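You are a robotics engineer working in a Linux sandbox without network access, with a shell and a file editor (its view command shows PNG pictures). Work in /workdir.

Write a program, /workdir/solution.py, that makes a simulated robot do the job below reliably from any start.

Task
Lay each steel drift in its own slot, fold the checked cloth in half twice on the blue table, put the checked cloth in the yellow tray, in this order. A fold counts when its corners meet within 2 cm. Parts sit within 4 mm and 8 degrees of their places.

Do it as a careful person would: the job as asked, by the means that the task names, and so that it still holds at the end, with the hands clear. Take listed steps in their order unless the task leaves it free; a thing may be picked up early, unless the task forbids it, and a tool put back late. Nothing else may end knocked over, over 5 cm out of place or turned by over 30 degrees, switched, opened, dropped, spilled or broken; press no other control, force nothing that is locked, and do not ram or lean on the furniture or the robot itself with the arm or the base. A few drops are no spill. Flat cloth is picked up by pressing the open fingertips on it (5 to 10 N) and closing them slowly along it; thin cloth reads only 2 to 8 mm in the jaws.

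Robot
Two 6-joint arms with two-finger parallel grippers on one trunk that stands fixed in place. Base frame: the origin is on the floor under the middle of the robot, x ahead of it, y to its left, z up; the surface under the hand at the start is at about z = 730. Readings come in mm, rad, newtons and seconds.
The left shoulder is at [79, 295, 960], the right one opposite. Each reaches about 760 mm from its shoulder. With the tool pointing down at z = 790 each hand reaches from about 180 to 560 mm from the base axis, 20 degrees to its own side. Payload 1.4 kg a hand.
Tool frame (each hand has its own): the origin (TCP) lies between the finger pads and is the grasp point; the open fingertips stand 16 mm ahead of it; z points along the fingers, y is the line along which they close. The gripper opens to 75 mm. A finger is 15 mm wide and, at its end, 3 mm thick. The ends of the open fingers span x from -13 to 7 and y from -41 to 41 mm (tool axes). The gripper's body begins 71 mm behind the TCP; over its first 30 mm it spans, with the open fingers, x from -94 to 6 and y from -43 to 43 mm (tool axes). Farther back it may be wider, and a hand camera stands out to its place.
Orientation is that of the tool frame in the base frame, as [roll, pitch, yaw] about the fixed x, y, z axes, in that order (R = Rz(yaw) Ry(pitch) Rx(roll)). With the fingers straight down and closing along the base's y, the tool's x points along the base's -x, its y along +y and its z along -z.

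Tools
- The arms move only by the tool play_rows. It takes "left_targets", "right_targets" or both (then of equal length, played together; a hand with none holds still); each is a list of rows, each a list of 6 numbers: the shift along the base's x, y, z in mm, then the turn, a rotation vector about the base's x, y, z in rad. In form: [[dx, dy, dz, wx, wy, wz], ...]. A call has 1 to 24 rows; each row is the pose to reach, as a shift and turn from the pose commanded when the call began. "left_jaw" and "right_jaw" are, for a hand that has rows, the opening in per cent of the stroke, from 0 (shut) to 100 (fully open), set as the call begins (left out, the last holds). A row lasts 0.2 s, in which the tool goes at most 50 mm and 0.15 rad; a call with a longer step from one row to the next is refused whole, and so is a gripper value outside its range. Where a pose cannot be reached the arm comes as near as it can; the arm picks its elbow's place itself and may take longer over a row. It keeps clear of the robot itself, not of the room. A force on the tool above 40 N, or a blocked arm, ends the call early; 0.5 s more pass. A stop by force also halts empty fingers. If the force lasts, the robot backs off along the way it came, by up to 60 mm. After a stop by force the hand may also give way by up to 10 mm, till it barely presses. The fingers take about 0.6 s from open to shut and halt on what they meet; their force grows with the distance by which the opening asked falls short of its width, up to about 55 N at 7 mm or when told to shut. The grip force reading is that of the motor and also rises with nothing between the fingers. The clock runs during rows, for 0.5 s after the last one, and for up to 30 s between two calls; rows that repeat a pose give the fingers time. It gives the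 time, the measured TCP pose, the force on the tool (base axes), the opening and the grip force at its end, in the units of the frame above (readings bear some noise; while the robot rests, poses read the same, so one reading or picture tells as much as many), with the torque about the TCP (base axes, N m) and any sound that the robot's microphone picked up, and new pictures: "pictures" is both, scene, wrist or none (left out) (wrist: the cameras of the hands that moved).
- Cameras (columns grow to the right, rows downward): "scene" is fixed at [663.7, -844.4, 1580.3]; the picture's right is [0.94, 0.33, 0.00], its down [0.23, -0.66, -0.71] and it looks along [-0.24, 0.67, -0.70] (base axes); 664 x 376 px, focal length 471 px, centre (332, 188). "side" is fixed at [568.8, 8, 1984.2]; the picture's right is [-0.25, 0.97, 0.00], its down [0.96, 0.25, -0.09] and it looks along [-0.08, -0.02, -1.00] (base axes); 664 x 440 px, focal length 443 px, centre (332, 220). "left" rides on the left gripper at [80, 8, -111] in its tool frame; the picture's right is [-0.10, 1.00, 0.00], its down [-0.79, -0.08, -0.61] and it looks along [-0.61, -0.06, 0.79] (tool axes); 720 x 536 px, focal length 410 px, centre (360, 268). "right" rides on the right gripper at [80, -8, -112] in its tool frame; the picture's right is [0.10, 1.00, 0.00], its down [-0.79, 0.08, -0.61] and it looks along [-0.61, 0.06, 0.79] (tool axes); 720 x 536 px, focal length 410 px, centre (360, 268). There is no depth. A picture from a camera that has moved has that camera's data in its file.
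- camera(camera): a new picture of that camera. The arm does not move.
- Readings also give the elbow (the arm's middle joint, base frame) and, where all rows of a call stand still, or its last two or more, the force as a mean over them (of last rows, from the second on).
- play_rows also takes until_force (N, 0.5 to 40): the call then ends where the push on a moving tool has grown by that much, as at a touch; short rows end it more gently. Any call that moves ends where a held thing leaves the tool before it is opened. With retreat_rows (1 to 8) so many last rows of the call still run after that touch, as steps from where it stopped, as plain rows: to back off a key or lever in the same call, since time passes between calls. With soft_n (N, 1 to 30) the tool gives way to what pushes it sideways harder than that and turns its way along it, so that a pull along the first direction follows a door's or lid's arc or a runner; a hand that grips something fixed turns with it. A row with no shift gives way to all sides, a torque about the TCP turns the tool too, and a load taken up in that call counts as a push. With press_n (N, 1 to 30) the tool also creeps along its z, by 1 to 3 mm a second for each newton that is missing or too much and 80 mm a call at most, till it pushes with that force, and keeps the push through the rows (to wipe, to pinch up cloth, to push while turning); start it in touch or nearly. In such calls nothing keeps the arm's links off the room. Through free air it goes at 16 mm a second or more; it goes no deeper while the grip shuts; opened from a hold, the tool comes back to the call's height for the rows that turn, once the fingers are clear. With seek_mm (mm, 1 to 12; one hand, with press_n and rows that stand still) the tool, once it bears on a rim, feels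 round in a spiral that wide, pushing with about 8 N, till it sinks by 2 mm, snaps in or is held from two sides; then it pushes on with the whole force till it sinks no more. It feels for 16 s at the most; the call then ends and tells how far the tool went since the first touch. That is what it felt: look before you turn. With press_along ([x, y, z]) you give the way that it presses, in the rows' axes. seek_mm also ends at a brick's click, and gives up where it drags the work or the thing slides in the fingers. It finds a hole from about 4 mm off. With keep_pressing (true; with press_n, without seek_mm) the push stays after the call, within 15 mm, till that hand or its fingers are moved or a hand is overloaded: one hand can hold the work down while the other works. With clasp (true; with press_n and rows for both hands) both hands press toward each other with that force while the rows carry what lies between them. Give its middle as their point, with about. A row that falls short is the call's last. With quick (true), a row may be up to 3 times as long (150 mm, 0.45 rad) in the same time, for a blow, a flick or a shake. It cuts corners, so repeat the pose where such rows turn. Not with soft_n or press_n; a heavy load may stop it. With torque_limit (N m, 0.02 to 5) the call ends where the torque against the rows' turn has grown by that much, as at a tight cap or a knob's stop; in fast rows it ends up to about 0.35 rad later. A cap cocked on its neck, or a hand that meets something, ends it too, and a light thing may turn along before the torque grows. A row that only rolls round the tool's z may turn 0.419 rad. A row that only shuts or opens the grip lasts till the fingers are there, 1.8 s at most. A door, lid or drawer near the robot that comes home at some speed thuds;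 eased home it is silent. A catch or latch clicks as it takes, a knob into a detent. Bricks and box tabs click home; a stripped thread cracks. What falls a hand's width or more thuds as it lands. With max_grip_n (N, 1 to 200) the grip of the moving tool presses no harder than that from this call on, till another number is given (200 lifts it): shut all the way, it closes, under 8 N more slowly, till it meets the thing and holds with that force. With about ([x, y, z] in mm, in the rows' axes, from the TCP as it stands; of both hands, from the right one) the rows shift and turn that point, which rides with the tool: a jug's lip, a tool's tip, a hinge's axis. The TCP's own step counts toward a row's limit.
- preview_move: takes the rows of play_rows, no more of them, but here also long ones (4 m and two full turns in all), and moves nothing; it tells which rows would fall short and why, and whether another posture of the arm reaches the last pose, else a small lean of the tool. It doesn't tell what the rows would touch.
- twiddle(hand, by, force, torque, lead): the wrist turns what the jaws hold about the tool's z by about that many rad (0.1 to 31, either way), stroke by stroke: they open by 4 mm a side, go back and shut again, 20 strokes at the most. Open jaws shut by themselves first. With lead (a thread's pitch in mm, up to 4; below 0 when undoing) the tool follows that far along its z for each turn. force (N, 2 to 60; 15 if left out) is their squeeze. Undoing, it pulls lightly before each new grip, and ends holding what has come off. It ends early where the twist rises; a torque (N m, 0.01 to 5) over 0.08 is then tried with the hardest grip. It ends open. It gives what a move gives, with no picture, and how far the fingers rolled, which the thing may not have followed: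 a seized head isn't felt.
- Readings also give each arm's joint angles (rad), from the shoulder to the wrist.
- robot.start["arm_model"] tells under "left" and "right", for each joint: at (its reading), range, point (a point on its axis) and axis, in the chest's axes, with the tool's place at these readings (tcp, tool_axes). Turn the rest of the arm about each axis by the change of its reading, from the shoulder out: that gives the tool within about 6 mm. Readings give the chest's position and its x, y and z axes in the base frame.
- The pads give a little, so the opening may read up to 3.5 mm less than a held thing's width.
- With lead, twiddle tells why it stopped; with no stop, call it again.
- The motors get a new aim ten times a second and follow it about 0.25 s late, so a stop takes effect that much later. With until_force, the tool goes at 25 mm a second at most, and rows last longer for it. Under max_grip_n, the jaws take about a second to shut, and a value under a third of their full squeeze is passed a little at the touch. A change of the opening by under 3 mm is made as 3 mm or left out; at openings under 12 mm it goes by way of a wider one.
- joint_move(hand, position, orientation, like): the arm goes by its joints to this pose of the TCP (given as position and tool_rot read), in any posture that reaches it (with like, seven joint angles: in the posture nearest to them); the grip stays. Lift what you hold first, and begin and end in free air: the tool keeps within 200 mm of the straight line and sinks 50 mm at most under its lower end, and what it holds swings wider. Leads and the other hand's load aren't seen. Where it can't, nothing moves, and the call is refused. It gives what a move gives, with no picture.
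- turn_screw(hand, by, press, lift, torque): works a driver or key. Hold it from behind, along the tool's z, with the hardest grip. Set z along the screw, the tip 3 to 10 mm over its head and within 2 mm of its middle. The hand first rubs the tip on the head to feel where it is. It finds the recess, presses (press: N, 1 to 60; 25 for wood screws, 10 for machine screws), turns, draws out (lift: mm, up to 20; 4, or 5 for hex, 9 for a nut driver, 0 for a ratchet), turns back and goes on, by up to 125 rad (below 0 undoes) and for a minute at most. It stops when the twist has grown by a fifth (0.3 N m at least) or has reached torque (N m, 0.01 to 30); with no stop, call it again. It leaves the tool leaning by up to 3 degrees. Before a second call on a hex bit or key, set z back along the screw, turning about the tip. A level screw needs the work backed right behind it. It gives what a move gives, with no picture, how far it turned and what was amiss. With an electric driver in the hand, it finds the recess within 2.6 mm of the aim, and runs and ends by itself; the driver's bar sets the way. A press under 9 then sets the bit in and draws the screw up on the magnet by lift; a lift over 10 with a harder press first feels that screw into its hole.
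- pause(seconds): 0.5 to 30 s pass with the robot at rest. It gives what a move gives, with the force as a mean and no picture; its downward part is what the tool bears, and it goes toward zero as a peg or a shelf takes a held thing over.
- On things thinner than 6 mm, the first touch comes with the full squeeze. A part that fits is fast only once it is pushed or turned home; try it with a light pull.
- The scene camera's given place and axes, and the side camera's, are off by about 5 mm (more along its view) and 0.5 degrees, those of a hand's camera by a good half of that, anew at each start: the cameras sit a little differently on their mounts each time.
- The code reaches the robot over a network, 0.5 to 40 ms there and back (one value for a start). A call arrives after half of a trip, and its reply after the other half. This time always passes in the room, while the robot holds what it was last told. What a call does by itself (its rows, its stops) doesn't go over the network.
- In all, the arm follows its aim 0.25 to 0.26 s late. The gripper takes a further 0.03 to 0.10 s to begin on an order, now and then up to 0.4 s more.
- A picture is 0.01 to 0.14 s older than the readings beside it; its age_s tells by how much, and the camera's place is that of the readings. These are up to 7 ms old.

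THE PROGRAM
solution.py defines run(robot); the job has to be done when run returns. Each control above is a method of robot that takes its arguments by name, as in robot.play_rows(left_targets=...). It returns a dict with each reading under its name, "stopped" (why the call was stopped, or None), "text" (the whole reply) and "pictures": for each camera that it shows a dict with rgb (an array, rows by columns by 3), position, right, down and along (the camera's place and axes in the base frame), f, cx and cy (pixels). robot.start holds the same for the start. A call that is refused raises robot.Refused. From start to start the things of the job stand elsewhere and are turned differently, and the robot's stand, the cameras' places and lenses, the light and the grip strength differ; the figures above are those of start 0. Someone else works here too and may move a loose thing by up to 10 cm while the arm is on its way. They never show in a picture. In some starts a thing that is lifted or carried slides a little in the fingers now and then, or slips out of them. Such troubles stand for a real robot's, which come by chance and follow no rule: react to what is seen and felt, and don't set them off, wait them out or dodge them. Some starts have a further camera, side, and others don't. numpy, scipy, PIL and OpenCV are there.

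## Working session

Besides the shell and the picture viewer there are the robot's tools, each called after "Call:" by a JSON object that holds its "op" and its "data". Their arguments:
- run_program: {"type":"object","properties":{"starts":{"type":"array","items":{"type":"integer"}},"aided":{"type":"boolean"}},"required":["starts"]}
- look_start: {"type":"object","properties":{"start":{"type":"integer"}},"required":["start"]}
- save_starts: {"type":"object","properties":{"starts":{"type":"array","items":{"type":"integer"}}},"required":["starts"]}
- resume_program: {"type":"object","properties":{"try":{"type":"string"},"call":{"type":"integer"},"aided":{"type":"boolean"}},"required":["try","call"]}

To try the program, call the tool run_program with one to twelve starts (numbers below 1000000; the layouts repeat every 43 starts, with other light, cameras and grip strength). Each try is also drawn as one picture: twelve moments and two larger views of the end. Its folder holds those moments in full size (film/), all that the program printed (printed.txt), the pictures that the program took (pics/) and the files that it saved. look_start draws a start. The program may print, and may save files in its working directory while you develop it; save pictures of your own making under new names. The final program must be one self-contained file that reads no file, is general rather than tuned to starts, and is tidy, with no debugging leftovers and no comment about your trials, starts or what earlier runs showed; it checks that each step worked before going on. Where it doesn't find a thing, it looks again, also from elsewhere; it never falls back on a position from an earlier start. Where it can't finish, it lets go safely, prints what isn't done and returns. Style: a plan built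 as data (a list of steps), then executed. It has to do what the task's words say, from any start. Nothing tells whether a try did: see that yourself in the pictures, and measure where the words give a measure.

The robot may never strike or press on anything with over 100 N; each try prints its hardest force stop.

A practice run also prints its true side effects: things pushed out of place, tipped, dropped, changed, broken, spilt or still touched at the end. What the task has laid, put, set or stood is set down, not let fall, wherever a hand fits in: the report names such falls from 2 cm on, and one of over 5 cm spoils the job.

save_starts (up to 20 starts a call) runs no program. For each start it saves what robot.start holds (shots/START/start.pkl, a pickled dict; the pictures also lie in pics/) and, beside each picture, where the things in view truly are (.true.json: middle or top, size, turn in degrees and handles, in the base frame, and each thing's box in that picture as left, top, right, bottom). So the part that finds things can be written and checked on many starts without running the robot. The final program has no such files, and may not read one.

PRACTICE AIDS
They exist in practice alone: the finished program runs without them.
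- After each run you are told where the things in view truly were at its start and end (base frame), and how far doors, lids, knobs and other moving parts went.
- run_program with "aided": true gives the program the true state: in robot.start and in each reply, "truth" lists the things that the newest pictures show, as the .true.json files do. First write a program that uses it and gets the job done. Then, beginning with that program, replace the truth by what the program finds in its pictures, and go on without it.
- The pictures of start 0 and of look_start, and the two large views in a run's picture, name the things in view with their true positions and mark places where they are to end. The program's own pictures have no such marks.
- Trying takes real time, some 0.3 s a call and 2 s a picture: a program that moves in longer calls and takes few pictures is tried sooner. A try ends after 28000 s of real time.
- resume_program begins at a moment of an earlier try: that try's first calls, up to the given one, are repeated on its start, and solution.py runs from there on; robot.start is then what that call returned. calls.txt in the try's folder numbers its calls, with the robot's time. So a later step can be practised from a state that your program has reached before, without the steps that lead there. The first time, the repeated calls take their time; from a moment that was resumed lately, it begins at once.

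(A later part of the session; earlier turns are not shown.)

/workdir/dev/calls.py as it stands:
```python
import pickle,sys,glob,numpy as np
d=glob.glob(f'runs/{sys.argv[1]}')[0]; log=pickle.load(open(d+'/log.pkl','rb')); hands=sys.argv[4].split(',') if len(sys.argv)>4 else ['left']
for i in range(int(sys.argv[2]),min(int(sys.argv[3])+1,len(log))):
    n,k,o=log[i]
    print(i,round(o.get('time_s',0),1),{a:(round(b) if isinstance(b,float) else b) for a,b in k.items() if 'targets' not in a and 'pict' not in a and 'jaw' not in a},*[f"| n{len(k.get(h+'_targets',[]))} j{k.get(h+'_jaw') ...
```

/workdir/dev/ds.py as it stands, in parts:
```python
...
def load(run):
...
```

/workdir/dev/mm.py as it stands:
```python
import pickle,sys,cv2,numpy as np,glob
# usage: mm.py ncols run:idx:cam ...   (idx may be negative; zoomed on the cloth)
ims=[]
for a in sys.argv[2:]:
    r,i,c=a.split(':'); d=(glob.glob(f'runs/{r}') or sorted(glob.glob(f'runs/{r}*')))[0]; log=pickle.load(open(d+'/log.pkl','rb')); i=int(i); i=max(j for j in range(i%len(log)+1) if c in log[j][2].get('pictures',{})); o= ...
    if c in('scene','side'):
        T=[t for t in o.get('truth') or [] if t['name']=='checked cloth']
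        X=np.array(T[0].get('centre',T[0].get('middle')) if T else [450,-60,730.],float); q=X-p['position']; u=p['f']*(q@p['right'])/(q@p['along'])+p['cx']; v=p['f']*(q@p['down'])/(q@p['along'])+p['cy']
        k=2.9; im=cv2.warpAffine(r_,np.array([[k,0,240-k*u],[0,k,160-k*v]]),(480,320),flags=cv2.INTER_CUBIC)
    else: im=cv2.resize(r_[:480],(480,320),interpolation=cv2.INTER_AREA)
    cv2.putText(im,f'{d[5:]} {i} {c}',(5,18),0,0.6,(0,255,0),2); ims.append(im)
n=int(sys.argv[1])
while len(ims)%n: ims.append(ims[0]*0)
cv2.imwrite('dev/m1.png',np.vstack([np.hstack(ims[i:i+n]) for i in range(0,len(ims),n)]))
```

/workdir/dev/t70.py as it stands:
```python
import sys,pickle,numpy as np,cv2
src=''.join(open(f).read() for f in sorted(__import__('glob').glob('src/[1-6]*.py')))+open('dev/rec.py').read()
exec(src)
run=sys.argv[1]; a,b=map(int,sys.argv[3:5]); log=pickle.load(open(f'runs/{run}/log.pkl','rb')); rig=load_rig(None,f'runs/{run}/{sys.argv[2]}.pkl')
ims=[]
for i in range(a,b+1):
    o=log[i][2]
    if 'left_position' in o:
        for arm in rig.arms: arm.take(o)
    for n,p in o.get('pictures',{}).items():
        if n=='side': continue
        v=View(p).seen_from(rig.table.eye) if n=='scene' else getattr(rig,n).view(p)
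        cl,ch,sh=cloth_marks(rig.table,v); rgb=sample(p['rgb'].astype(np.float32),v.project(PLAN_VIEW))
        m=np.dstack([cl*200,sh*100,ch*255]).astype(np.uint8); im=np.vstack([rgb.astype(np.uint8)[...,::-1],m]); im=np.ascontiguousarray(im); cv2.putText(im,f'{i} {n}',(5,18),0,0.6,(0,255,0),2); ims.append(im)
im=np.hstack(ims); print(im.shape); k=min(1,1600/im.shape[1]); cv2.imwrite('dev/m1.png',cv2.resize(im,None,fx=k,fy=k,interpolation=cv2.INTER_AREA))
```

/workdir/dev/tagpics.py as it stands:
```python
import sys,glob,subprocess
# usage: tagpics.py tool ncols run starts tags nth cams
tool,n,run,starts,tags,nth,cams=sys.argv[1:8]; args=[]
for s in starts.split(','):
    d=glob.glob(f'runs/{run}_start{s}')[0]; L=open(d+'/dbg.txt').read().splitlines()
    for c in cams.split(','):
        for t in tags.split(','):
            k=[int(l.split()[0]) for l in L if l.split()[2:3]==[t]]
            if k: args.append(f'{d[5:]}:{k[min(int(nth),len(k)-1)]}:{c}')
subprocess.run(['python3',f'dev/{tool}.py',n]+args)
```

Call:
{"op": "run_program", "data": {"starts": [15,2,23,34,19,8,28,35], "aided": true}}

```text
start 15: the program ran to its end; ended at 523 s after 309 calls; force stops 0; side effects: none; picture: runs/100_start15/film.png
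truly, at the start (base frame, mm): long drift middle [309.0, 207.0, 738.0], turned -90.0 degrees; medium drift middle [432.0, 151.0, 738.0], turned 84.0 degrees; short drift middle [485.0, 90.0, 738.0], turned -90.0 degrees; stubby drift middle [552.0, 370.0, 738.0], turned -169.0 degrees; tiny drift middle [386.0, 50.0, 738.0], turned -167.0 degrees; checked cloth middle [574.0, -138.0, 731.0], its own corners [[404.0, 4.0, 731.0], [435.0, -310.0, 731.0], [747.0, -280.0, 731.0], [718.0, 34.0, 731.0]], 100% lying open; blue table top [595.0, -65.0, 730.0], turned -90.0 degrees; yellow tray top [439.0, -448.0, 734.0], turned -93.0 degrees; yellow tray middle [439.0, -448.0, 745.0], turned -93.0 degrees
truly, at the end (base frame, mm): long drift middle [629.0, 286.0, 754.0], turned 180.0 degrees; medium drift middle [629.0, 239.0, 754.0], turned 0.0 degrees; short drift middle [629.0, 191.0, 754.0], turned 0.0 degrees; stubby drift middle [629.0, 141.0, 754.0], turned -180.0 degrees; tiny drift middle [629.0, 94.0, 754.0], turned -180.0 degrees; checked cloth middle [441.0, -456.0, 739.0], its own corners [[528.0, -396.0, 736.0], [518.0, -387.0, 741.0], [520.0, -392.0, 741.0], [530.0, -398.0, 735.0]], 26% lying open; blue table top [595.0, -65.0, 730.0], turned -90.0 degrees; yellow tray top [439.0, -448.0, 734.0], turned -93.0 degrees; yellow tray middle [439.0, -448.0, 745.0], turned -93.0 degrees; door middle [-149.0, 472.0, 999.0], turned to 0.0 degrees (shut 0.0, open 100.0)
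truly, parts that move: door turns from 0 (shut) to 100 (open) degrees: 0 at the start, 0 to 0 on the way, 0 at the end
variant 0
198 scoop 46 47 jaws 2.4 2.5 behind 0.0 0.0 | 220 fold1 L -3,3,1 R 0,6,4 top 7 | 231 fold1 L 1,3,1 R 5,2,4 top 7 | 247 scoop 54 49 jaws 3.6 6.2 behind 0.0 0.0 | 269 fold2 2,3,1 8,17,11 3,13,9 XY 18 ALL 21 top 32 | 286 fold2 -3,2,1 -17,11,10 -15,2,8 XY 20 ALL 22 top 30 | 308 end -2,2,1 -12,11,6 -10,6,6 XY 16 ALL 17 top 23

start 2: the program ran to its end; ended at 532 s after 291 calls; force stops 0; side effects: none; picture: runs/100_start2/film.png
truly, at the start (base frame, mm): long drift middle [417.0, 245.0, 738.0], turned -92.0 degrees; medium drift middle [348.0, 169.0, 738.0], turned -107.0 degrees; short drift middle [458.0, 225.0, 738.0], turned -96.0 degrees; stubby drift middle [460.0, 394.0, 738.0], turned 103.0 degrees; tiny drift middle [477.0, 118.0, 738.0], turned -103.0 degrees; checked cloth middle [516.0, -73.0, 731.0], its own corners [[341.0, 63.0, 731.0], [384.0, -250.0, 731.0], [694.0, -208.0, 731.0], [653.0, 104.0, 731.0]], 100% lying open; blue table top [595.0, -15.0, 730.0], turned -90.0 degrees; yellow tray top [495.0, -387.0, 734.0], turned -93.0 degrees
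truly, at the end (base frame, mm): long drift middle [629.0, 335.0, 754.0], turned 0.0 degrees; medium drift middle [629.0, 288.0, 754.0], turned 0.0 degrees; short drift middle [629.0, 240.0, 754.0], turned 0.0 degrees; stubby drift middle [629.0, 191.0, 754.0], turned 0.0 degrees; tiny drift middle [629.0, 144.0, 754.0], turned 0.0 degrees; checked cloth middle [494.0, -376.0, 738.0], its own corners [[569.0, -301.0, 736.0], [573.0, -301.0, 737.0], [593.0, -348.0, 735.0], [571.0, -305.0, 735.0]], 29% lying open; blue table top [595.0, -15.0, 730.0], turned -90.0 degrees; yellow tray top [495.0, -387.0, 734.0], turned -93.0 degrees; yellow tray middle [495.0, -387.0, 745.0], turned -93.0 degrees; door middle [-149.0, 522.0, 999.0], turned to 0.0 degrees (shut 0.0, open 100.0)
truly, parts that move: door turns from 0 (shut) to 100 (open) degrees: 0 at the start, 0 to 0 on the way, 0 at the end
variant 0
182 scoop 46 44 jaws 2.5 2.5 behind 0.0 0.0 | 203 fold1 L -5,6,3 R 3,11,8 top 9 | 214 fold1 L 4,6,3 R 11,-1,8 top 9 | 229 scoop 51 49 jaws 4.0 4.7 behind 0.0 0.0 | 251 fold2 4,5,2 3,-2,2 -25,-16,19 XY 35 ALL 39 top 31 | 268 fold2 -3,5,2 4,2,2 7,-28,19 XY 34 ALL 38 top 30 | 290 end -2,4,1 2,4,2 22,-43,0 XY 52 ALL 52 top 26

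start 23: the program ran to its end; ended at 447 s after 282 calls; force stops 0; side effects: none; picture: runs/100_start23/film.png
truly, at the start (base frame, mm): long drift middle [360.0, 180.0, 738.0], turned -90.0 degrees; medium drift middle [297.0, 245.0, 738.0], turned -87.0 degrees; short drift middle [424.0, 143.0, 738.0], turned -79.0 degrees; stubby drift middle [431.0, 285.0, 738.0], turned 161.0 degrees; tiny drift middle [359.0, 59.0, 738.0], turned -2.0 degrees; checked cloth middle [464.0, -125.0, 731.0], its own corners [[308.0, 32.0, 731.0], [310.0, -284.0, 731.0], [623.0, -283.0, 731.0], [623.0, 33.0, 731.0]], 100% lying open; blue table top [545.0, -65.0, 730.0], turned -90.0 degrees; yellow tray top [386.0, -449.0, 734.0], turned -91.0 degrees
truly, at the end (base frame, mm): long drift middle [579.0, 286.0, 754.0], turned 0.0 degrees; medium drift middle [579.0, 239.0, 754.0], turned 0.0 degrees; short drift middle [579.0, 189.0, 754.0], turned -1.0 degrees; stubby drift middle [579.0, 142.0, 754.0], turned -180.0 degrees; tiny drift middle [579.0, 95.0, 754.0], turned 0.0 degrees; checked cloth middle [384.0, -469.0, 739.0], its own corners [[459.0, -399.0, 737.0], [458.0, -394.0, 742.0], [461.0, -398.0, 742.0], [460.0, -399.0, 735.0]], 26% lying open; blue table top [545.0, -65.0, 730.0], turned -90.0 degrees; yellow tray top [386.0, -449.0, 734.0], turned -91.0 degrees; yellow tray middle [386.0, -449.0, 745.0], turned -91.0 degrees
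variant 0
170 scoop 46 44 jaws 2.3 2.3 behind 0.0 0.0 | 191 fold1 L 0,-1,2 R 0,5,5 top 7 | 202 fold1 L -1,0,2 R 4,1,5 top 7 | 218 scoop 53 46 jaws 4.1 6.4 behind 0.0 0.0 | 240 fold2 -1,2,2 -1,3,16 -6,1,21 XY 6 ALL 21 top 28 | 257 fold2 -1,0,2 -3,1,16 -2,-4,21 XY 5 ALL 21 top 29 | 281 end -1,0,2 -2,5,7 1,1,7 XY 5 ALL 8 top 29

start 34: the program ran to its end; ended at 1422 s after 1091 calls; force stops 0; side effects: none; picture: runs/100_start34/film.png
truly, at the start (base frame, mm): long drift middle [310.0, 330.0, 738.0], turned -90.0 degrees; medium drift middle [240.0, 358.0, 738.0], turned 128.0 degrees; short drift middle [377.0, 260.0, 738.0], turned -87.0 degrees; stubby drift middle [377.0, 490.0, 738.0], turned 54.0 degrees; tiny drift middle [405.0, 380.0, 738.0], turned -31.0 degrees; checked cloth middle [426.0, 27.0, 731.0], its own corners [[253.0, 165.0, 731.0], [291.0, -148.0, 731.0], [602.0, -111.0, 731.0], [566.0, 202.0, 731.0]], 100% lying open; blue table top [495.0, 85.0, 730.0], turned -90.0 degrees; yellow tray top [400.0, -293.0, 734.0], turned -96.0 degrees; yellow tray middle [400.0, -293.0, 745.0], turned -96.0 degrees
truly, at the end (base frame, mm): long drift middle [529.0, 435.0, 754.0], turned 0.0 degrees; medium drift middle [530.0, 388.0, 754.0], turned 0.0 degrees; short drift middle [529.0, 340.0, 754.0], turned 0.0 degrees; stubby drift middle [529.0, 291.0, 754.0], turned 0.0 degrees; tiny drift middle [529.0, 243.0, 754.0], turned 0.0 degrees; checked cloth middle [368.0, -309.0, 741.0], its own corners [[456.0, -260.0, 736.0], [463.0, -260.0, 740.0], [464.0, -263.0, 741.0], [457.0, -263.0, 735.0]], 26% lying open; blue table top [495.0, 85.0, 730.0], turned -90.0 degrees; yellow tray top [400.0, -293.0, 734.0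], turned -96.0 degrees; yellow tray middle [400.0, -293.0, 745.0], turned -96.0 degrees
truly, parts that move: third tool chest drawer slides from 0 (shut) to 375 (open) mm: 0 at the start, 0 to 0 on the way, 0 at the end; top tool chest drawer slides from 0 (shut) to 375 (open) mm: 0 at the start, 0 to 0 on the way, 0 at the end
  59 REACH
  93 REACH
  135 REACH
variant 0
901 scoop 43 44 jaws 2.4 2.4 behind 0.0 0.0 | 922 fold1 L -5,3,2 R 1,5,6 top 8 | 941 fold1 L 1,5,2 R 4,1,6 top 8 | 979 scoop 51 44 jaws 3.5 6.2 behind 0.0 0.0 | 1001 fold2 1,4,1 10,2,8 3,-2,16 XY 10 ALL 16 top 29 | 1026 fold2 -4,2,1 0,11,8 3,3,15 XY 11 ALL 15 top 29 | 1090 end -1,3,1 6,3,5 7,0,6 XY 8 ALL 9 top 51

start 19: the program ran to its end; ended at 507 s after 297 calls; force stops 0; side effects: none; picture: runs/100_start19/film.png
truly, at the start (base frame, mm): long drift middle [314.0, 258.0, 738.0], turned -87.0 degrees; medium drift middle [237.0, 210.0, 738.0], turned 81.0 degrees; short drift middle [358.0, 267.0, 738.0], turned -93.0 degrees; stubby drift middle [352.0, 431.0, 738.0], turned -120.0 degrees; tiny drift middle [410.0, 173.0, 738.0], turned -103.0 degrees; checked cloth middle [474.0, -15.0, 731.0], its own corners [[286.0, 101.0, 731.0], [361.0, -205.0, 731.0], [665.0, -127.0, 731.0], [592.0, 173.0, 731.0]], 100% lying open; blue table top [495.0, 35.0, 730.0], turned -90.0 degrees; yellow tray top [377.0, -344.0, 734.0], turned -84.0 degrees; yellow tray middle [377.0, -344.0, 745.0], turned -84.0 degrees
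truly, at the end (base frame, mm): long drift middle [529.0, 385.0, 754.0], turned 0.0 degrees; medium drift middle [529.0, 337.0, 754.0], turned 180.0 degrees; short drift middle [529.0, 290.0, 754.0], turned 0.0 degrees; stubby drift middle [530.0, 241.0, 754.0], turned -177.0 degrees; tiny drift middle [529.0, 195.0, 754.0], turned 0.0 degrees; checked cloth middle [354.0, -372.0, 752.0], its own corners [[425.0, -349.0, 749.0], [386.0, -375.0, 770.0], [360.0, -332.0, 736.0], [426.0, -348.0, 747.0]], 14% lying open; blue table top [495.0, 35.0, 730.0], turned -90.0 degrees; yellow tray top [361.0, -311.0, 734.0], turned -90.0 degrees; yellow tray middle [361.0, -311.0, 745.0], turned -90.0 degrees
variant 0
177 scoop 44 46 jaws 2.4 2.4 behind 0.0 0.0 | 199 fold1 L -5,4,4 R 0,5,6 top 10 | 210 fold1 L 2,5,3 R 4,1,6 top 10 | 226 scoop 50 50 jaws 3.9 6.9 behind 0.0 0.0 | 247 fold2 2,3,1 3,7,16 -3,3,21 XY 7 ALL 21 top 29 | 264 fold2 -3,3,1 -7,7,11 -51,13,6 XY 52 ALL 52 top 88 | 296 end -1,-1,2 -40,-27,23 -66,16,-11 XY 67 ALL 68 top 72

start 8: the program ran to its end; ended at 559 s after 325 calls; force stops 0; side effects: none; picture: runs/100_start8/film.png
truly, at the start (base frame, mm): long drift middle [410.0, 238.0, 738.0], turned -99.0 degrees; medium drift middle [327.0, 251.0, 738.0], turned 115.0 degrees; short drift middle [457.0, 286.0, 738.0], turned -91.0 degrees; stubby drift middle [421.0, 416.0, 738.0], turned -23.0 degrees; tiny drift middle [497.0, 164.0, 738.0], turned -122.0 degrees; checked cloth middle [562.0, -28.0, 731.0], its own corners [[402.0, 125.0, 731.0], [412.0, -190.0, 731.0], [725.0, -181.0, 731.0], [717.0, 134.0, 731.0]], 100% lying open; blue table top [595.0, 35.0, 730.0], turned -90.0 degrees; yellow tray top [587.0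, -342.0, 734.0], turned -79.0 degrees
truly, at the end (base frame, mm): long drift middle [629.0, 386.0, 754.0], turned 0.0 degrees; medium drift middle [629.0, 338.0, 754.0], turned 180.0 degrees; short drift middle [629.0, 290.0, 754.0], turned 0.0 degrees; stubby drift middle [629.0, 242.0, 754.0], turned 0.0 degrees; tiny drift middle [629.0, 192.0, 754.0], turned -4.0 degrees; checked cloth middle [610.0, -352.0, 739.0], its own corners [[687.0, -286.0, 737.0], [679.0, -273.0, 749.0], [687.0, -286.0, 740.0], [687.0, -286.0, 735.0]], 26% lying open; blue table top [595.0, 35.0, 730.0], turned -90.0 degrees; yellow tray top [587.0, -342.0, 734.0], turned -79.0 degrees; yellow tray middle [587.0, -342.0, 745.0], turned -79.0 degrees
truly, parts that move: second tool chest drawer slides from 0 (shut) to 375 (open) mm: 0 at the start, 0 to 0 on the way, 0 at the end; top tool chest drawer slides from 0 (shut) to 375 (open) mm: 0 at the start, 0 to 0 on the way, 0 at the end
variant 0
212 scoop 47 45 jaws 2.6 2.6 behind 0.0 0.0 | 234 fold1 L -4,4,1 R -1,3,4 top 10 | 245 fold1 L 2,6,2 R 3,2,4 top 10 | 261 scoop 50 49 jaws 3.8 4.8 behind 0.0 0.0 | 283 fold2 -5,-5,1 0,12,19 -5,3,14 XY 17 ALL 25 top 26 | 300 fold2 3,-6,1 -12,3,19 -4,-4,13 XY 17 ALL 25 top 26 | 324 end 0,0,2 -8,13,14 0,0,5 XY 15 ALL 20 top 34

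start 28: the program ran to its end; ended at 592 s after 343 calls; force stops 0; side effects: none; picture: runs/100_start28/film.png
truly, at the start (base frame, mm): long drift middle [372.0, 280.0, 738.0], turned -92.0 degrees; medium drift middle [300.0, 247.0, 738.0], turned 84.0 degrees; short drift middle [368.0, 124.0, 738.0], turned -106.0 degrees; stubby drift middle [507.0, 406.0, 738.0], turned -40.0 degrees; tiny drift middle [451.0, 133.0, 738.0], turned -75.0 degrees; checked cloth middle [473.0, -68.0, 731.0], its own corners [[305.0, 78.0, 731.0], [329.0, -237.0, 731.0], [642.0, -214.0, 731.0], [619.0, 101.0, 731.0]], 100% lying open; blue table top [545.0, -15.0, 730.0], turned -90.0 degrees; yellow tray top [530.0, -381.0, 734.0], turned -86.0 degrees
truly, at the end (base frame, mm): long drift middle [579.0, 336.0, 754.0], turned 0.0 degrees; medium drift middle [579.0, 288.0, 754.0], turned 0.0 degrees; short drift middle [579.0, 240.0, 754.0], turned 0.0 degrees; stubby drift middle [579.0, 193.0, 754.0], turned 0.0 degrees; tiny drift middle [579.0, 144.0, 754.0], turned 0.0 degrees; checked cloth middle [536.0, -398.0, 738.0], its own corners [[606.0, -322.0, 736.0], [610.0, -321.0, 740.0], [612.0, -322.0, 741.0], [611.0, -324.0, 735.0]], 27% lying open; blue table top [545.0, -15.0, 730.0], turned -90.0 degrees; yellow tray top [530.0, -381.0, 734.0], turned -86.0 degrees; yellow tray middle [530.0, -381.0, 745.0], turned -86.0 degrees
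  40  4 (left hand): the held thing left the tool; the commanded po
  62  6 (left hand): the held thing left the tool; the commanded po
variant 0
233 scoop 47 45 jaws 2.6 2.6 behind 0.0 0.0 | 255 fold1 L -6,4,3 R 1,5,5 top 12 | 266 fold1 L 1,7,3 R 4,1,5 top 11 | 281 scoop 53 47 jaws 3.8 7.0 behind 0.0 0.0 | 303 fold2 0,6,1 5,1,10 0,-2,11 XY 8 ALL 12 top 31 | 320 fold2 -5,1,1 0,6,8 1,3,8 XY 7 ALL 10 top 30 | 342 end -5,2,1 -1,3,5 1,2,6 XY 6 ALL 7 top 23

start 35: the program ran to its end; ended at 532 s after 325 calls; force stops 0; side effects: none; picture: runs/100_start35/film.png
truly, at the start (base frame, mm): long drift middle [375.0, 453.0, 738.0], turned 81.0 degrees; medium drift middle [308.0, 369.0, 738.0], turned 74.0 degrees; short drift middle [396.0, 264.0, 738.0], turned -86.0 degrees; stubby drift middle [453.0, 482.0, 738.0], turned 109.0 degrees; tiny drift middle [456.0, 323.0, 738.0], turned -109.0 degrees; checked cloth middle [465.0, 6.0, 731.0], its own corners [[289.0, 140.0, 731.0], [334.0, -172.0, 731.0], [645.0, -128.0, 731.0], [601.0, 184.0, 731.0]], 100% lying open; blue table top [545.0, 85.0, 730.0], turned -90.0 degrees; yellow tray top [529.0, -282.0, 734.0], turned -86.0 degrees; yellow tray middle [529.0, -282.0, 745.0], turned -86.0 degrees
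truly, at the end (base frame, mm): long drift middle [580.0, 436.0, 754.0], turned 1.0 degrees; medium drift middle [579.0, 387.0, 754.0], turned 0.0 degrees; short drift middle [579.0, 340.0, 754.0], turned 0.0 degrees; stubby drift middle [579.0, 291.0, 754.0], turned 0.0 degrees; tiny drift middle [579.0, 244.0, 754.0], turned 0.0 degrees; checked cloth middle [523.0, -282.0, 738.0], its own corners [[585.0, -200.0, 736.0], [584.0, -195.0, 739.0], [586.0, -198.0, 740.0], [588.0, -202.0, 735.0]], 26% lying open; blue table top [545.0, 85.0, 730.0], turned -90.0 degrees; yellow tray top [529.0, -282.0, 734.0], turned -86.0 degrees; yellow tray middle [529.0, -282.0, 745.0], turned -86.0 degrees
variant 0
216 scoop 46 43 jaws 2.6 2.9 behind 0.0 0.0 | 238 fold1 L -4,3,2 R 0,4,7 top 9 | 249 fold1 L 1,5,2 R 4,2,7 top 9 | 263 scoop 51 45 jaws 3.8 5.8 behind 0.0 0.0 | 284 fold2 1,4,2 10,6,8 3,1,7 XY 11 ALL 14 top 33 | 301 fold2 -4,2,2 -3,11,8 -1,4,7 XY 11 ALL 13 top 32 | 324 end -3,2,1 -4,7,4 -2,4,5 XY 8 ALL 9 top 29
```

```bash
cd /workdir; python3 - <<'E'
import pickle,numpy as np,re
log=pickle.load(open('runs/100_start34/log.pkl','rb'))
n=0
for i,(nm,k,o) in enumerate(log):
    if 'out of reach' in o['text']:
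        n+=1
        if n<7 or n%150==0: t=o['text']; print(i,len(k.get('left_targets',[])),np.round(o['left_position']),np.round(o['left_joint angles'],2),re.findall(r'.*out of reach.*',t)[0][:200])
print(n)
E
grep -c aim runs/100_start*/dbg.txt; grep -h aim runs/100_start{28,34}/dbg.txt | head -8; for s in 2 19 8 23; do echo == $s;  awk '/step 3/{f=1} /step 5/{f=0} f' runs/100_start$s/dbg.txt | grep -E "landed|pinned|opened|fold2|cloth" | cut -c1-170; done; python3 dev/tagpics.py mm 4 100 2,19,8 landed,pinned,opened,fold2 1 right;  python3 dev/mm.py 4 100_start2:{242,245,248,251}:right 100_start19:{238,241,244,247}:right 100_start8:{274,277,280,283}:right
```

```text
59 24 [189. 337. 794.] [-0.15  0.02  0.    2.66  0.53  1.77  0.38] left hand out of reach, approached as far as the arm can: row 18 (row 18: the arm would meet the robot's body; short by 4.0 mm and 0.157 rad)
60 24 [189. 337. 794.] [-0.15  0.02  0.    2.66  0.53  1.77  0.38] left hand out of reach, approached as far as the arm can: row 1 (row 1: the arm would meet the robot's body; short by 2.0 mm and 0.105 rad)
61 24 [189. 337. 794.] [-0.15  0.02  0.    2.66  0.53  1.77  0.38] left hand out of reach, approached as far as the arm can: row 1 (row 1: the arm would meet the robot's body; short by 3.0 mm and 0.14 rad)
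62 24 [189. 337. 794.] [-0.15  0.02  0.    2.66  0.53  1.77  0.38] left hand out of reach, approached as far as the arm can: row 1 (row 1: the arm would meet the robot's body; short by 3.0 mm and 0.14 rad)
63 24 [189. 337. 794.] [-0.15  0.02  0.    2.66  0.53  1.77  0.38] left hand out of reach, approached as far as the arm can: row 1 (row 1: the arm would meet the robot's body; short by 3.0 mm and 0.14 rad)
64 24 [189. 337. 794.] [-0.15  0.02  0.    2.66  0.53  1.77  0.38] left hand out of reach, approached as far as the arm can: row 1 (row 1: the arm would meet the robot's body; short by 3.0 mm and 0.14 rad)
309 3 [244. 357. 771.] [-0.33  0.08  0.    2.69  0.39  1.79  1.8 ] left hand out of reach, approached as far as the arm can: row 2 (row 2: the arm would meet the robot's body; short by 1.0 mm and 0.105 rad)
516 24 [199. 332. 794.] [-0.19 -0.03  0.    2.67  0.52  1.78  0.79] left hand out of reach, approached as far as the arm can: row 1 (row 1: the arm would meet the robot's body; short by 4.0 mm and 0.14 rad)
705 24 [188. 336. 795.] [-0.14  0.01  0.    2.67  0.52  1.78  0.38] left hand out of reach, approached as far as the arm can: row 1 (row 1: the arm would meet the robot's body; short by 4.0 mm and 0.14 rad)
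540
runs/100_start15/dbg.txt:0
runs/100_start19/dbg.txt:0
runs/100_start2/dbg.txt:0
runs/100_start23/dbg.txt:0
runs/100_start28/dbg.txt:3
runs/100_start34/dbg.txt:14
runs/100_start35/dbg.txt:0
runs/100_start8/dbg.txt:0
46 aim left [-1.  -0.3 -1.2 -0.   0.3  0.1]
68 aim left [-0.3  0.3 -1.1  0.1  0.2 -0.2]
201 aim right [-2.6 -0.5 -1.2 -0.7  0.3  0.2]
124 aim left [ 0.5  1.1 -1.  -0.1  0.1  0.5]
203 aim left [-1.6 -1.7 -1.5 -0.   0.1  0.2]
340 aim left [ 1.3 -1.  -1.6 -0.2  0.2  0.3]
420 aim left [-0.5 -0.7 -1.2 -0.1  0.1  0.2]
502 aim left [ 0.3 -0.6 -0.2 -0.2 -0.1  0.1]
== 2
217 cloth [519.7 -37.9] 0.3 [320.3 159. ] 1.01
242 t landed 596,-87,2 520,-117,19 532,-113,12 592,-92,0 jaws 4.0 4.7
245 t pinned 602,-86,2 522,-117,10 533,-114,3 599,-91,0 jaws 4.0 4.7
248 t opened 598,-85,2 522,-119,16 529,-115,4 595,-90,0 jaws 66.6 66.2
251 T fold2 4,5,2 3,-2,2 -25,-16,19 XY 35 ALL 39 top 31
261 cloth [493.4 -48. ] 0.33 [159.7 156.6] 1.02
268 T fold2 -3,5,2 4,2,2 7,-28,19 XY 34 ALL 38 top 30
== 19
213 cloth [451.2  15.2] 0.33 [320.4 158.3] 1.01
238 t landed 500,-30,3 456,-46,22 457,-47,15 498,-34,0 jaws 3.9 6.9
241 t pinned 501,-31,5 460,-45,13 462,-45,8 499,-35,0 jaws 3.9 6.9
244 t opened 492,-35,1 486,-34,21 463,-44,25 490,-38,0 jaws 66.3 66.3
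247 T fold2 2,3,1 3,7,16 -3,3,21 XY 7 ALL 21 top 29
257 cloth [398.9  17.8] 0.22 [147.4 164.5] 1.01
264 T fold2 -3,3,1 -7,7,11 -51,13,6 XY 52 ALL 52 top 88
== 8
248 cloth [534.7  12.4] 0.38 [321.9 160.9] 1.01
274 t landed 574,-86,1 534,-90,21 535,-90,14 579,-81,0 jaws 3.8 4.8
277 t pinned 574,-88,3 538,-88,14 538,-89,7 579,-83,0 jaws 4.2 4.8
280 t opened 569,-92,2 570,-74,21 564,-83,23 574,-87,0 jaws 66.2 66.2
283 T fold2 -5,-5,1 0,12,19 -5,3,14 XY 17 ALL 25 top 26
293 cloth [486.1 -26.1] 0.15 [151.6 160.9] 1.01
300 T fold2 3,-6,1 -12,3,19 -4,-4,13 XY 17 ALL 25 top 26
== 23
205 cloth [460.6 -91.8] 0.3 [314.2 157.2] 1.01
231 t landed 508,-133,2 462,-149,21 463,-148,15 508,-134,0 jaws 4.1 6.4
234 t pinned 506,-135,2 466,-148,11 467,-147,7 507,-136,0 jaws 4.1 6.4
237 t opened 495,-139,2 494,-140,16 470,-144,32 496,-141,0 jaws 66.1 66.1
240 T fold2 -1,2,2 -1,3,16 -6,1,21 XY 6 ALL 21 top 28
250 cloth [397.8 -95.3] 0.28 [149.1 157. ] 1.03
257 T fold2 -1,0,2 -3,1,16 -2,-4,21 XY 5 ALL 21 top 29
```

View /workdir/dev/m1.png

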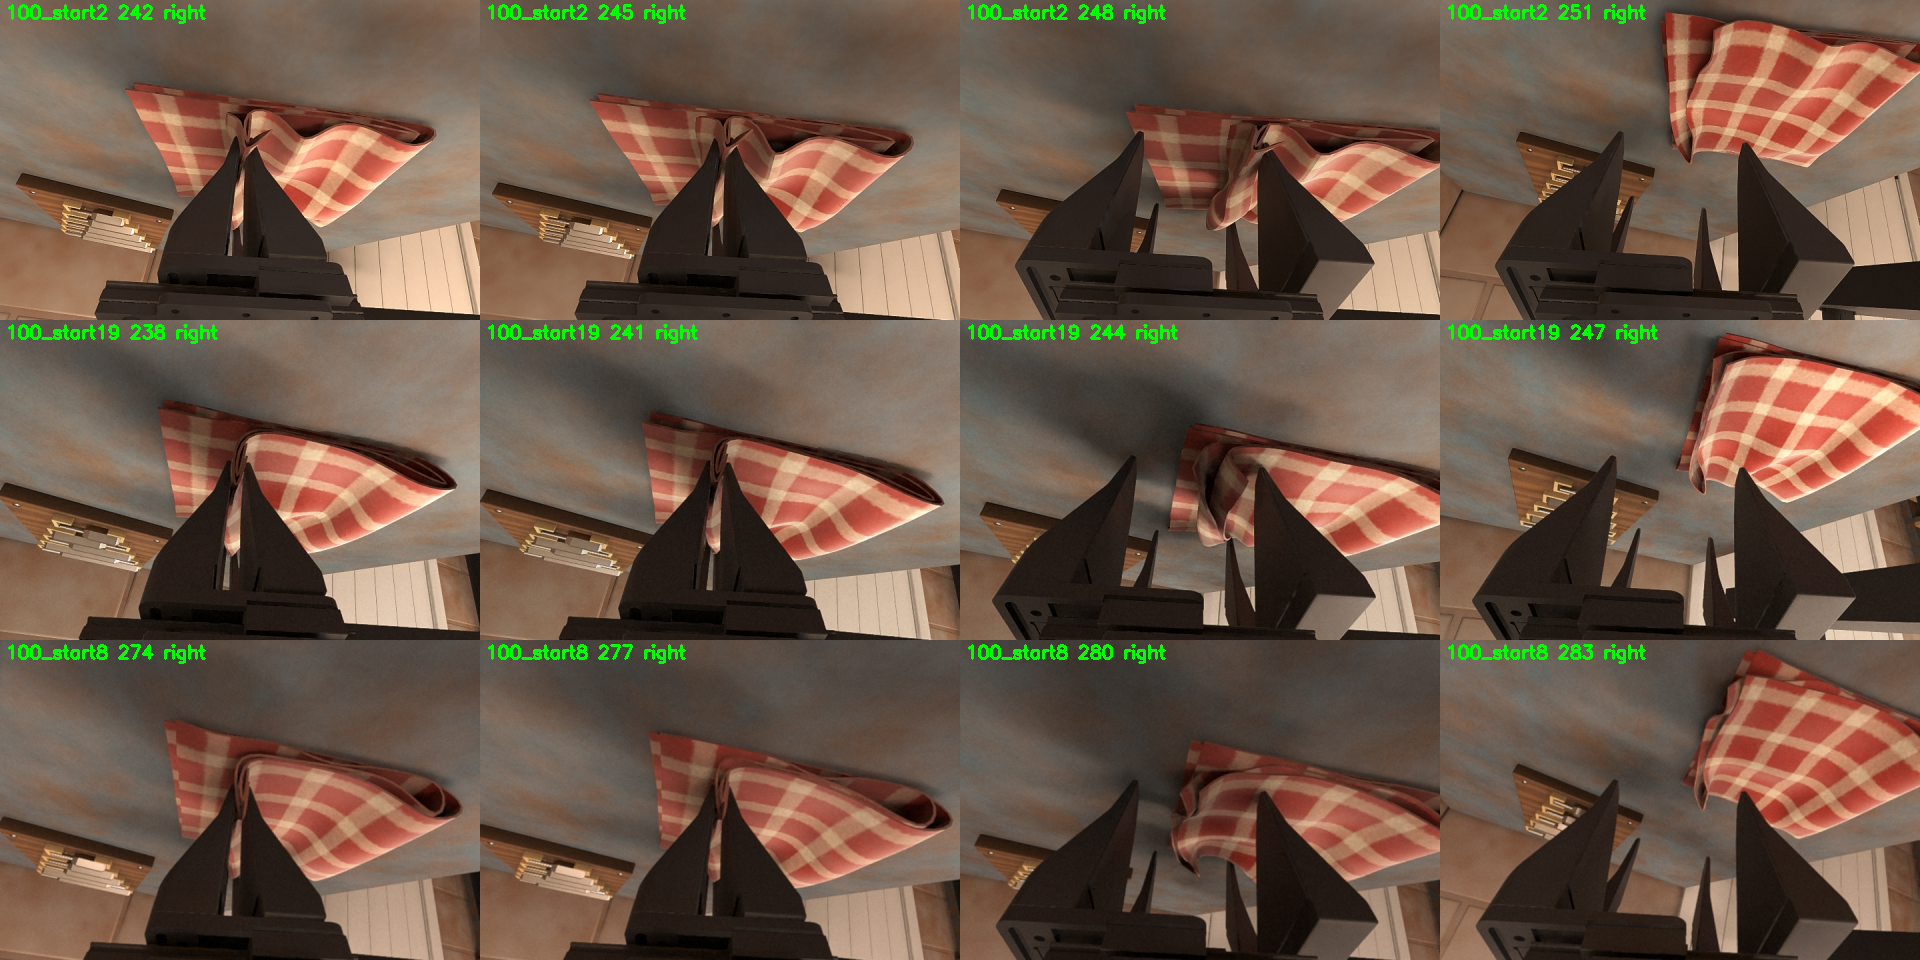

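```bash
cd /workdir; awk '/step 3/{f=1} /step 4/{f=0} f' runs/100_start2/dbg.txt | grep -E "high|spread|bottom" | cut -c1-150;  awk '/step 4/{f=1} f' runs/100_start19/dbg.txt | cut -c1-150; python3 dev/calls.py 100_start19 258 264 right | cut -c1-150; python3 dev/mm.py 4 100_start23:240:left 100_start23:240:right 100_start23:257:scene 100_start23:281:scene 100_start19:247:left 100_start19:257:scene 100_start19:264:scene 100_start19:264:right 100_start2:251:left 100_start2:261:scene 100_start34:1090:scene 100_start8:324:scene
```

```text
232 t high 575,-99,2 382,-155,153 393,-152,145 571,-104,0 jaws 4.0 4.7
233 bottom [10.9 -6.3] -0.02 113.48
235 t spread 573,-100,3 466,-130,84 476,-127,76 569,-106,0 jaws 4.0 4.7
236 bottom [-1.   1.5] -0.04 113.05
238 bottom [ 4.6 -2.9] 0.02 117.78
248 step 4 tray [ 376.3 -349.4] 0.1 [222. 222.] 1.24
255 tray [ 375.6 -348.2] 0.12 [222. 222.] 1.2
257 cloth [398.9  17.8] 0.22 [147.4 164.5] 1.01
264 T fold2 -3,3,1 -7,7,11 -51,13,6 XY 52 ALL 52 top 88
265 step 5 tray [ 375.6 -348.2] 0.12 [222. 222.] 1.2
275 cloth [ 282.5 -208.8] 0.02 [107.7  75.8] 0.99
281 t before 350,-212,12 285,-215,33 277,-282,7 347,-212,6 jaws 75.0 49.8
283 t under 342,-178,8 274,-177,43 272,-246,8 337,-175,0 jaws 75.0 49.8
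286 t shut 330,-161,15 277,-187,31 276,-243,13 336,-165,3 jaws 75.0 4.8
288 t lifted 328,-184,22 276,-196,57 275,-240,22 335,-190,15 jaws 75.0 4.5
290 t rim 406,-221,35 356,-240,71 345,-244,21 412,-226,27 jaws 75.0 4.5
292 t laid 409,-349,36 372,-376,34 354,-340,5 413,-343,30 jaws 75.0 4.5
296 T end -1,-1,2 -40,-27,23 -66,16,-11 XY 67 ALL 68 top 72
297 step 6 tray [ 375.6 -348.2] 0.12 [222. 222.] 1.2
258 444.8 {} | n14 j75 [400, 18, 817] r[-3.1, -0.04, 2.9] F[-2, -2, -1] w75.0 
259 446.8 {} | n7 jNone [399, 17, 755] r[-3.1, -0.03, 2.9] F[0, 0, 1] w75.0 
260 448.3 {} | n5 jNone [402, 20, 753] r[-3.11, -0.02, 2.91] F[0, -1, 6] w75.0 
261 451.7 {} | n14 jNone [384, -16, 754] r[3.12, -0.01, -2.03] F[1, 1, 5] w75.0 
262 453.3 {} | n5 jNone [383, -14, 754] r[3.11, -0.04, -2.03] F[-1, -2, 7] w75.0 
263 455.4 {} | n8 jNone [385, -15, 834] r[3.13, -0.05, -2.03] F[-1, -1, -1] w75.0 
264 456.2 {} | n1 jNone [386, -14, 834] r[3.13, -0.05, -2.03] F[0, 0, -1] w75.0 
```

View /workdir/dev/m1.png

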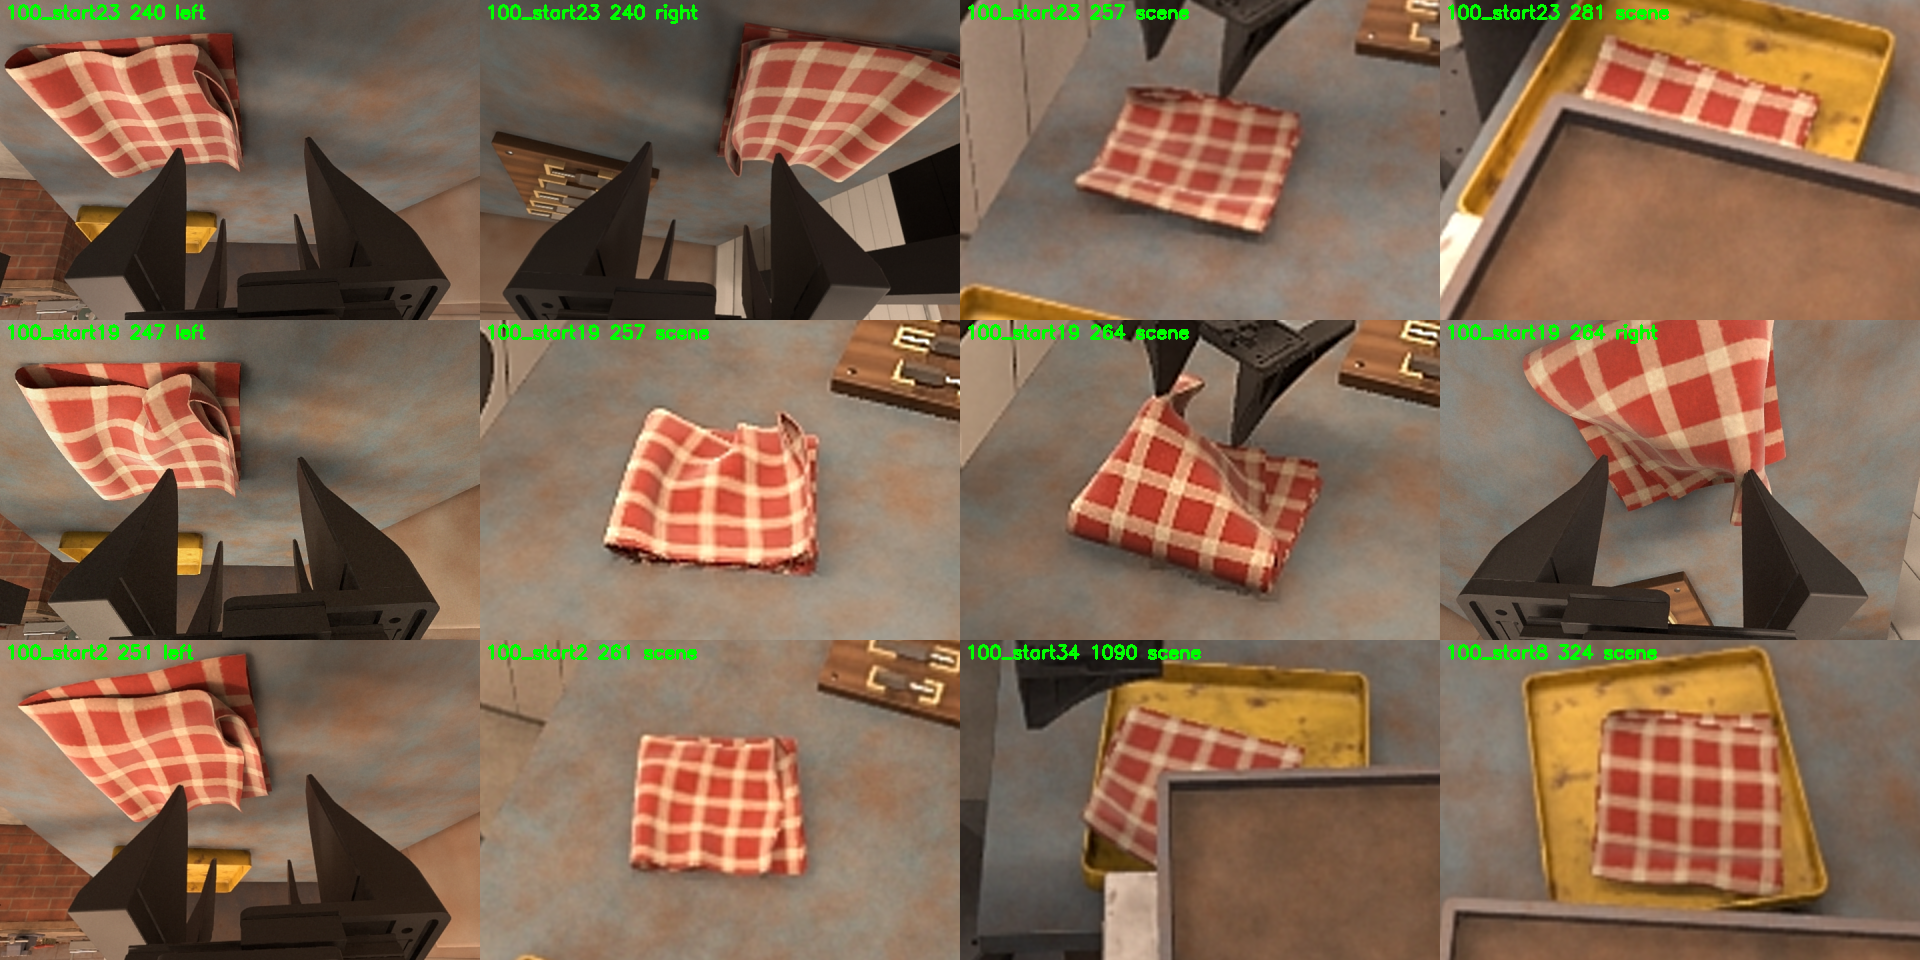

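```bash
cd /workdir; nproc; ls -la --time-style=full-iso runs/100_start23/ | awk '{print $7,$9}' | cut -c1-8,19- | tr '\n' ' '; echo; ls -d --time-style=full-iso -l runs/100_start*/log.pkl | awk '{print $7,$9}' | cut -c1-8,19-; python3 - <<'E'
import pickle,numpy as np
log=pickle.load(open('runs/100_start23/log.pkl','rb'))
t=0;comp=[];pics=0
for i,(n,k,o) in enumerate(log[1:],1):
    pics+=len(o.get('pictures',{}))
    if 'time_s' not in o: continue
    rows=len(k.get('left_targets') or k.get('right_targets') or [])
    d=o['time_s']-t-(0.2*rows+0.5 if rows else 0); t=o['time_s']; comp.append((i,d))
c=np.array(comp); print('pics',pics,'total',t,'excess',c[:,1].sum(),[(a,round(c[(c[:,0]>=a)&(c[:,0]<a+30),1].sum())) for a in range(0,290,30)])
E
awk '/step 0/{exit} {print}' runs/100_start34/dbg.txt | cut -c1-130 | grep -v -E "aim|aside" | head -50 | tail -42;  awk '/step 4/{f=1} f' runs/100_start34/dbg.txt | cut -c1-150
```

```text
2
  15:51:56 . 15:39:31 .. 00:00:00 calls.txt 15:51:22 dbg.txt 15:51:56 film 00:00:00 film.png 15:51:22 log.pkl 15:51:21 pics 15:51:22 printed.txt 15:40:15 rig.pkl 15:39:29 solution.py 15:42:52 step0.pkl 15:43:02 step1.pkl 15:44:52 step2.pkl 15:45:43 step3.pkl 15:48:50 step4.pkl 15:49:38 step5.pkl 15:51:22 step6.pkl 
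15:53:08 runs/100_start15/log.pkl
15:53:53 runs/100_start19/log.pkl
15:52:42 runs/100_start2/log.pkl
15:51:22 runs/100_start23/log.pkl
15:54:30 runs/100_start28/log.pkl
16:09:49 runs/100_start34/log.pkl
15:53:26 runs/100_start35/log.pkl
15:53:48 runs/100_start8/log.pkl
pics 137 total 447.2 excess 57.59999999999998 [(0, 11), (30, 10), (60, 3), (90, 3), (120, 6), (150, 8), (180, 5), (210, 8), (240, 3), (270, 1)]
93 odd REACH
118 picked False 39.7
131 survey 0 [('medium', np.float64(1.7)), ('short', np.float64(1.3)), ('stubby', np.float64(1.3)), ('tiny', np.float64(1.5))]
133 hover medium ('medium', np.float32(0.61), np.float64(1.5))
135 odd REACH
171 odd REACH
196 picked False 39.7
204 hover short ('short', np.float32(0.62), np.float64(1.5))
211 picked True 17.0
213 ins short 0.65 True [ 0.1  0.  -1.8 -0.1 -0.6 -0.5]
222 seated short 0.73 0.73 [-1.4  0.2  0. ]
224 hover stubby ('stubby', np.float32(0.57), np.float64(1.1))
230 picked True 17.0
232 ins stubby 0.68 True [ 0.1  0.  -1.6 -0.6 -0.1 -0.2]
241 seated stubby 0.73 0.73 [-1.5 -0.4  0. ]
243 hover tiny ('tiny', np.float32(0.61), np.float64(1.4))
250 picked True 16.7
252 ins tiny 0.69 True [ 0.7  0.  -1.   0.4  0.2  0.1]
261 seated tiny 0.67 0.67 [-1.6 -0.2 -0. ]
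263 seated long 0.71 0.71 [-1.6 -0.6 -0. ]
271 survey 0 [('medium', np.float64(1.7))]
273 hover medium ('medium', np.float32(0.61), np.float64(1.5))
275 odd REACH
309 odd REACH
334 picked False 40.0
347 survey 0 [('medium', np.float64(1.6))]
349 hover medium ('medium', np.float32(0.62), np.float64(1.5))
351 odd REACH
389 odd REACH
414 picked False 40.0
427 survey 0 [('medium', np.float64(1.7))]
429 hover medium ('medium', np.float32(0.61), np.float64(1.5))
431 odd REACH
470 odd REACH
496 picked False 0.0
509 survey 0 [('medium', np.float64(1.6))]
511 hover medium ('medium', np.float32(0.6), np.float64(1.4))
513 odd REACH
551 odd REACH
577 picked False 0.0
590 survey 0 [('medium', np.float64(1.6))]
592 hover medium ('medium', np.float32(0.6), np.float64(1.5))
1002 step 4 tray [ 399.9 -294.1] -0.12 [222. 222.] 1.15
1009 tray [ 399.9 -294.1] -0.12 [222. 222.] 1.15
1019 cloth [426.8  17.5] 0.22 [140.7 145.8] 0.86
1026 T fold2 -4,2,1 0,11,8 3,3,15 XY 11 ALL 15 top 29
1027 step 5 tray [ 399.9 -294.1] -0.12 [222. 222.] 1.15
1030 odd REACH
1037 aim left [-1.2 -0.4  0.3 -0.1  0.4 -0.1]
1043 aim right [-0.1 -1.5 -0.5  0.1 -0.3  0.3]
1045 odd REACH
1063 odd REACH
1065 aim right [ 0.8  0.8 -1.2 -0.1 -0.1  0.5]
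1068 aim left [-1.3 -1.   0.6  0.   0.3  0.1]
1069 cloth [448.1  27.5] -0.06 [ 54.3 149.8] 1.06
1075 t before 466,89,1 470,98,8 473,90,15 470,87,0 jaws 74.5 49.7
1077 t under 466,90,1 470,98,8 472,91,15 469,87,0 jaws 74.5 50.0
1080 t shut 471,79,1 477,83,9 480,77,9 474,76,0 jaws 74.5 5.7
1082 t lifted 475,36,1 482,41,6 484,35,9 479,34,0 jaws 74.5 5.4
1084 t rim 454,-120,1 462,-118,3 463,-123,5 457,-124,0 jaws 74.5 5.4
1086 t laid 455,-262,5 462,-263,9 464,-267,10 457,-265,4 jaws 74.5 5.4
1090 T end -1,3,1 6,3,5 7,0,6 XY 8 ALL 9 top 51
1091 step 6 tray [ 399.9 -294.1] -0.12 [222. 222.] 1.15
```

```bash
cd /workdir; python3 dev/t70.py 100_start34 step5 1028 1069; python3 - <<'E'
import pickle,numpy as np,re
log=pickle.load(open('/workdir/runs/100_start34/log.pkl','rb'))
for i in (1030,1045,1063):
    nm,k,o=log[i]; t=o['text']; h='left' if 'left_targets' in k else 'right'; print(i,np.round(o[h+'_position']),np.round(o[h+'_tool_rot'],2),np.round(o[h+'_joint angles'],2),re.findall(r'.*out of reach.*',t)[0][:200])
print(log[1069][2]['pictures']['scene']['position'])
E
```

```text
(860, 2800, 3)
1030 [-21.  78. 960.] [-3.05 -0.08 -3.12] [ 1.69 -0.28  0.    2.17  1.15  1.51  1.72] left hand out of reach, approached as far as the arm can: row 21 (row 21: the arm would meet the robot's body; short by 27.0 mm and 0.017 rad)
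1045 [-116. -117.  952.] [ 3.08  0.07 -2.63] [ 2.22 -0.14  0.    2.06  1.17  1.65  1.7 ] right hand out of reach, approached as far as the arm can: row 2 (row 2: the arm would meet the robot's body; short by 15.0 mm and 0.017 rad)
1063 [  -2. -175.  953.] [ 3.03  0.06 -2.79] [ 1.77 -0.65  0.    2.37  1.3   1.61  1.41] right hand out of reach, approached as far as the arm can: row 1 (row 1: the arm would meet the robot's body; short by 4.0 mm and 0.017 rad)
[  344.5 -1068.   1744.9]
```

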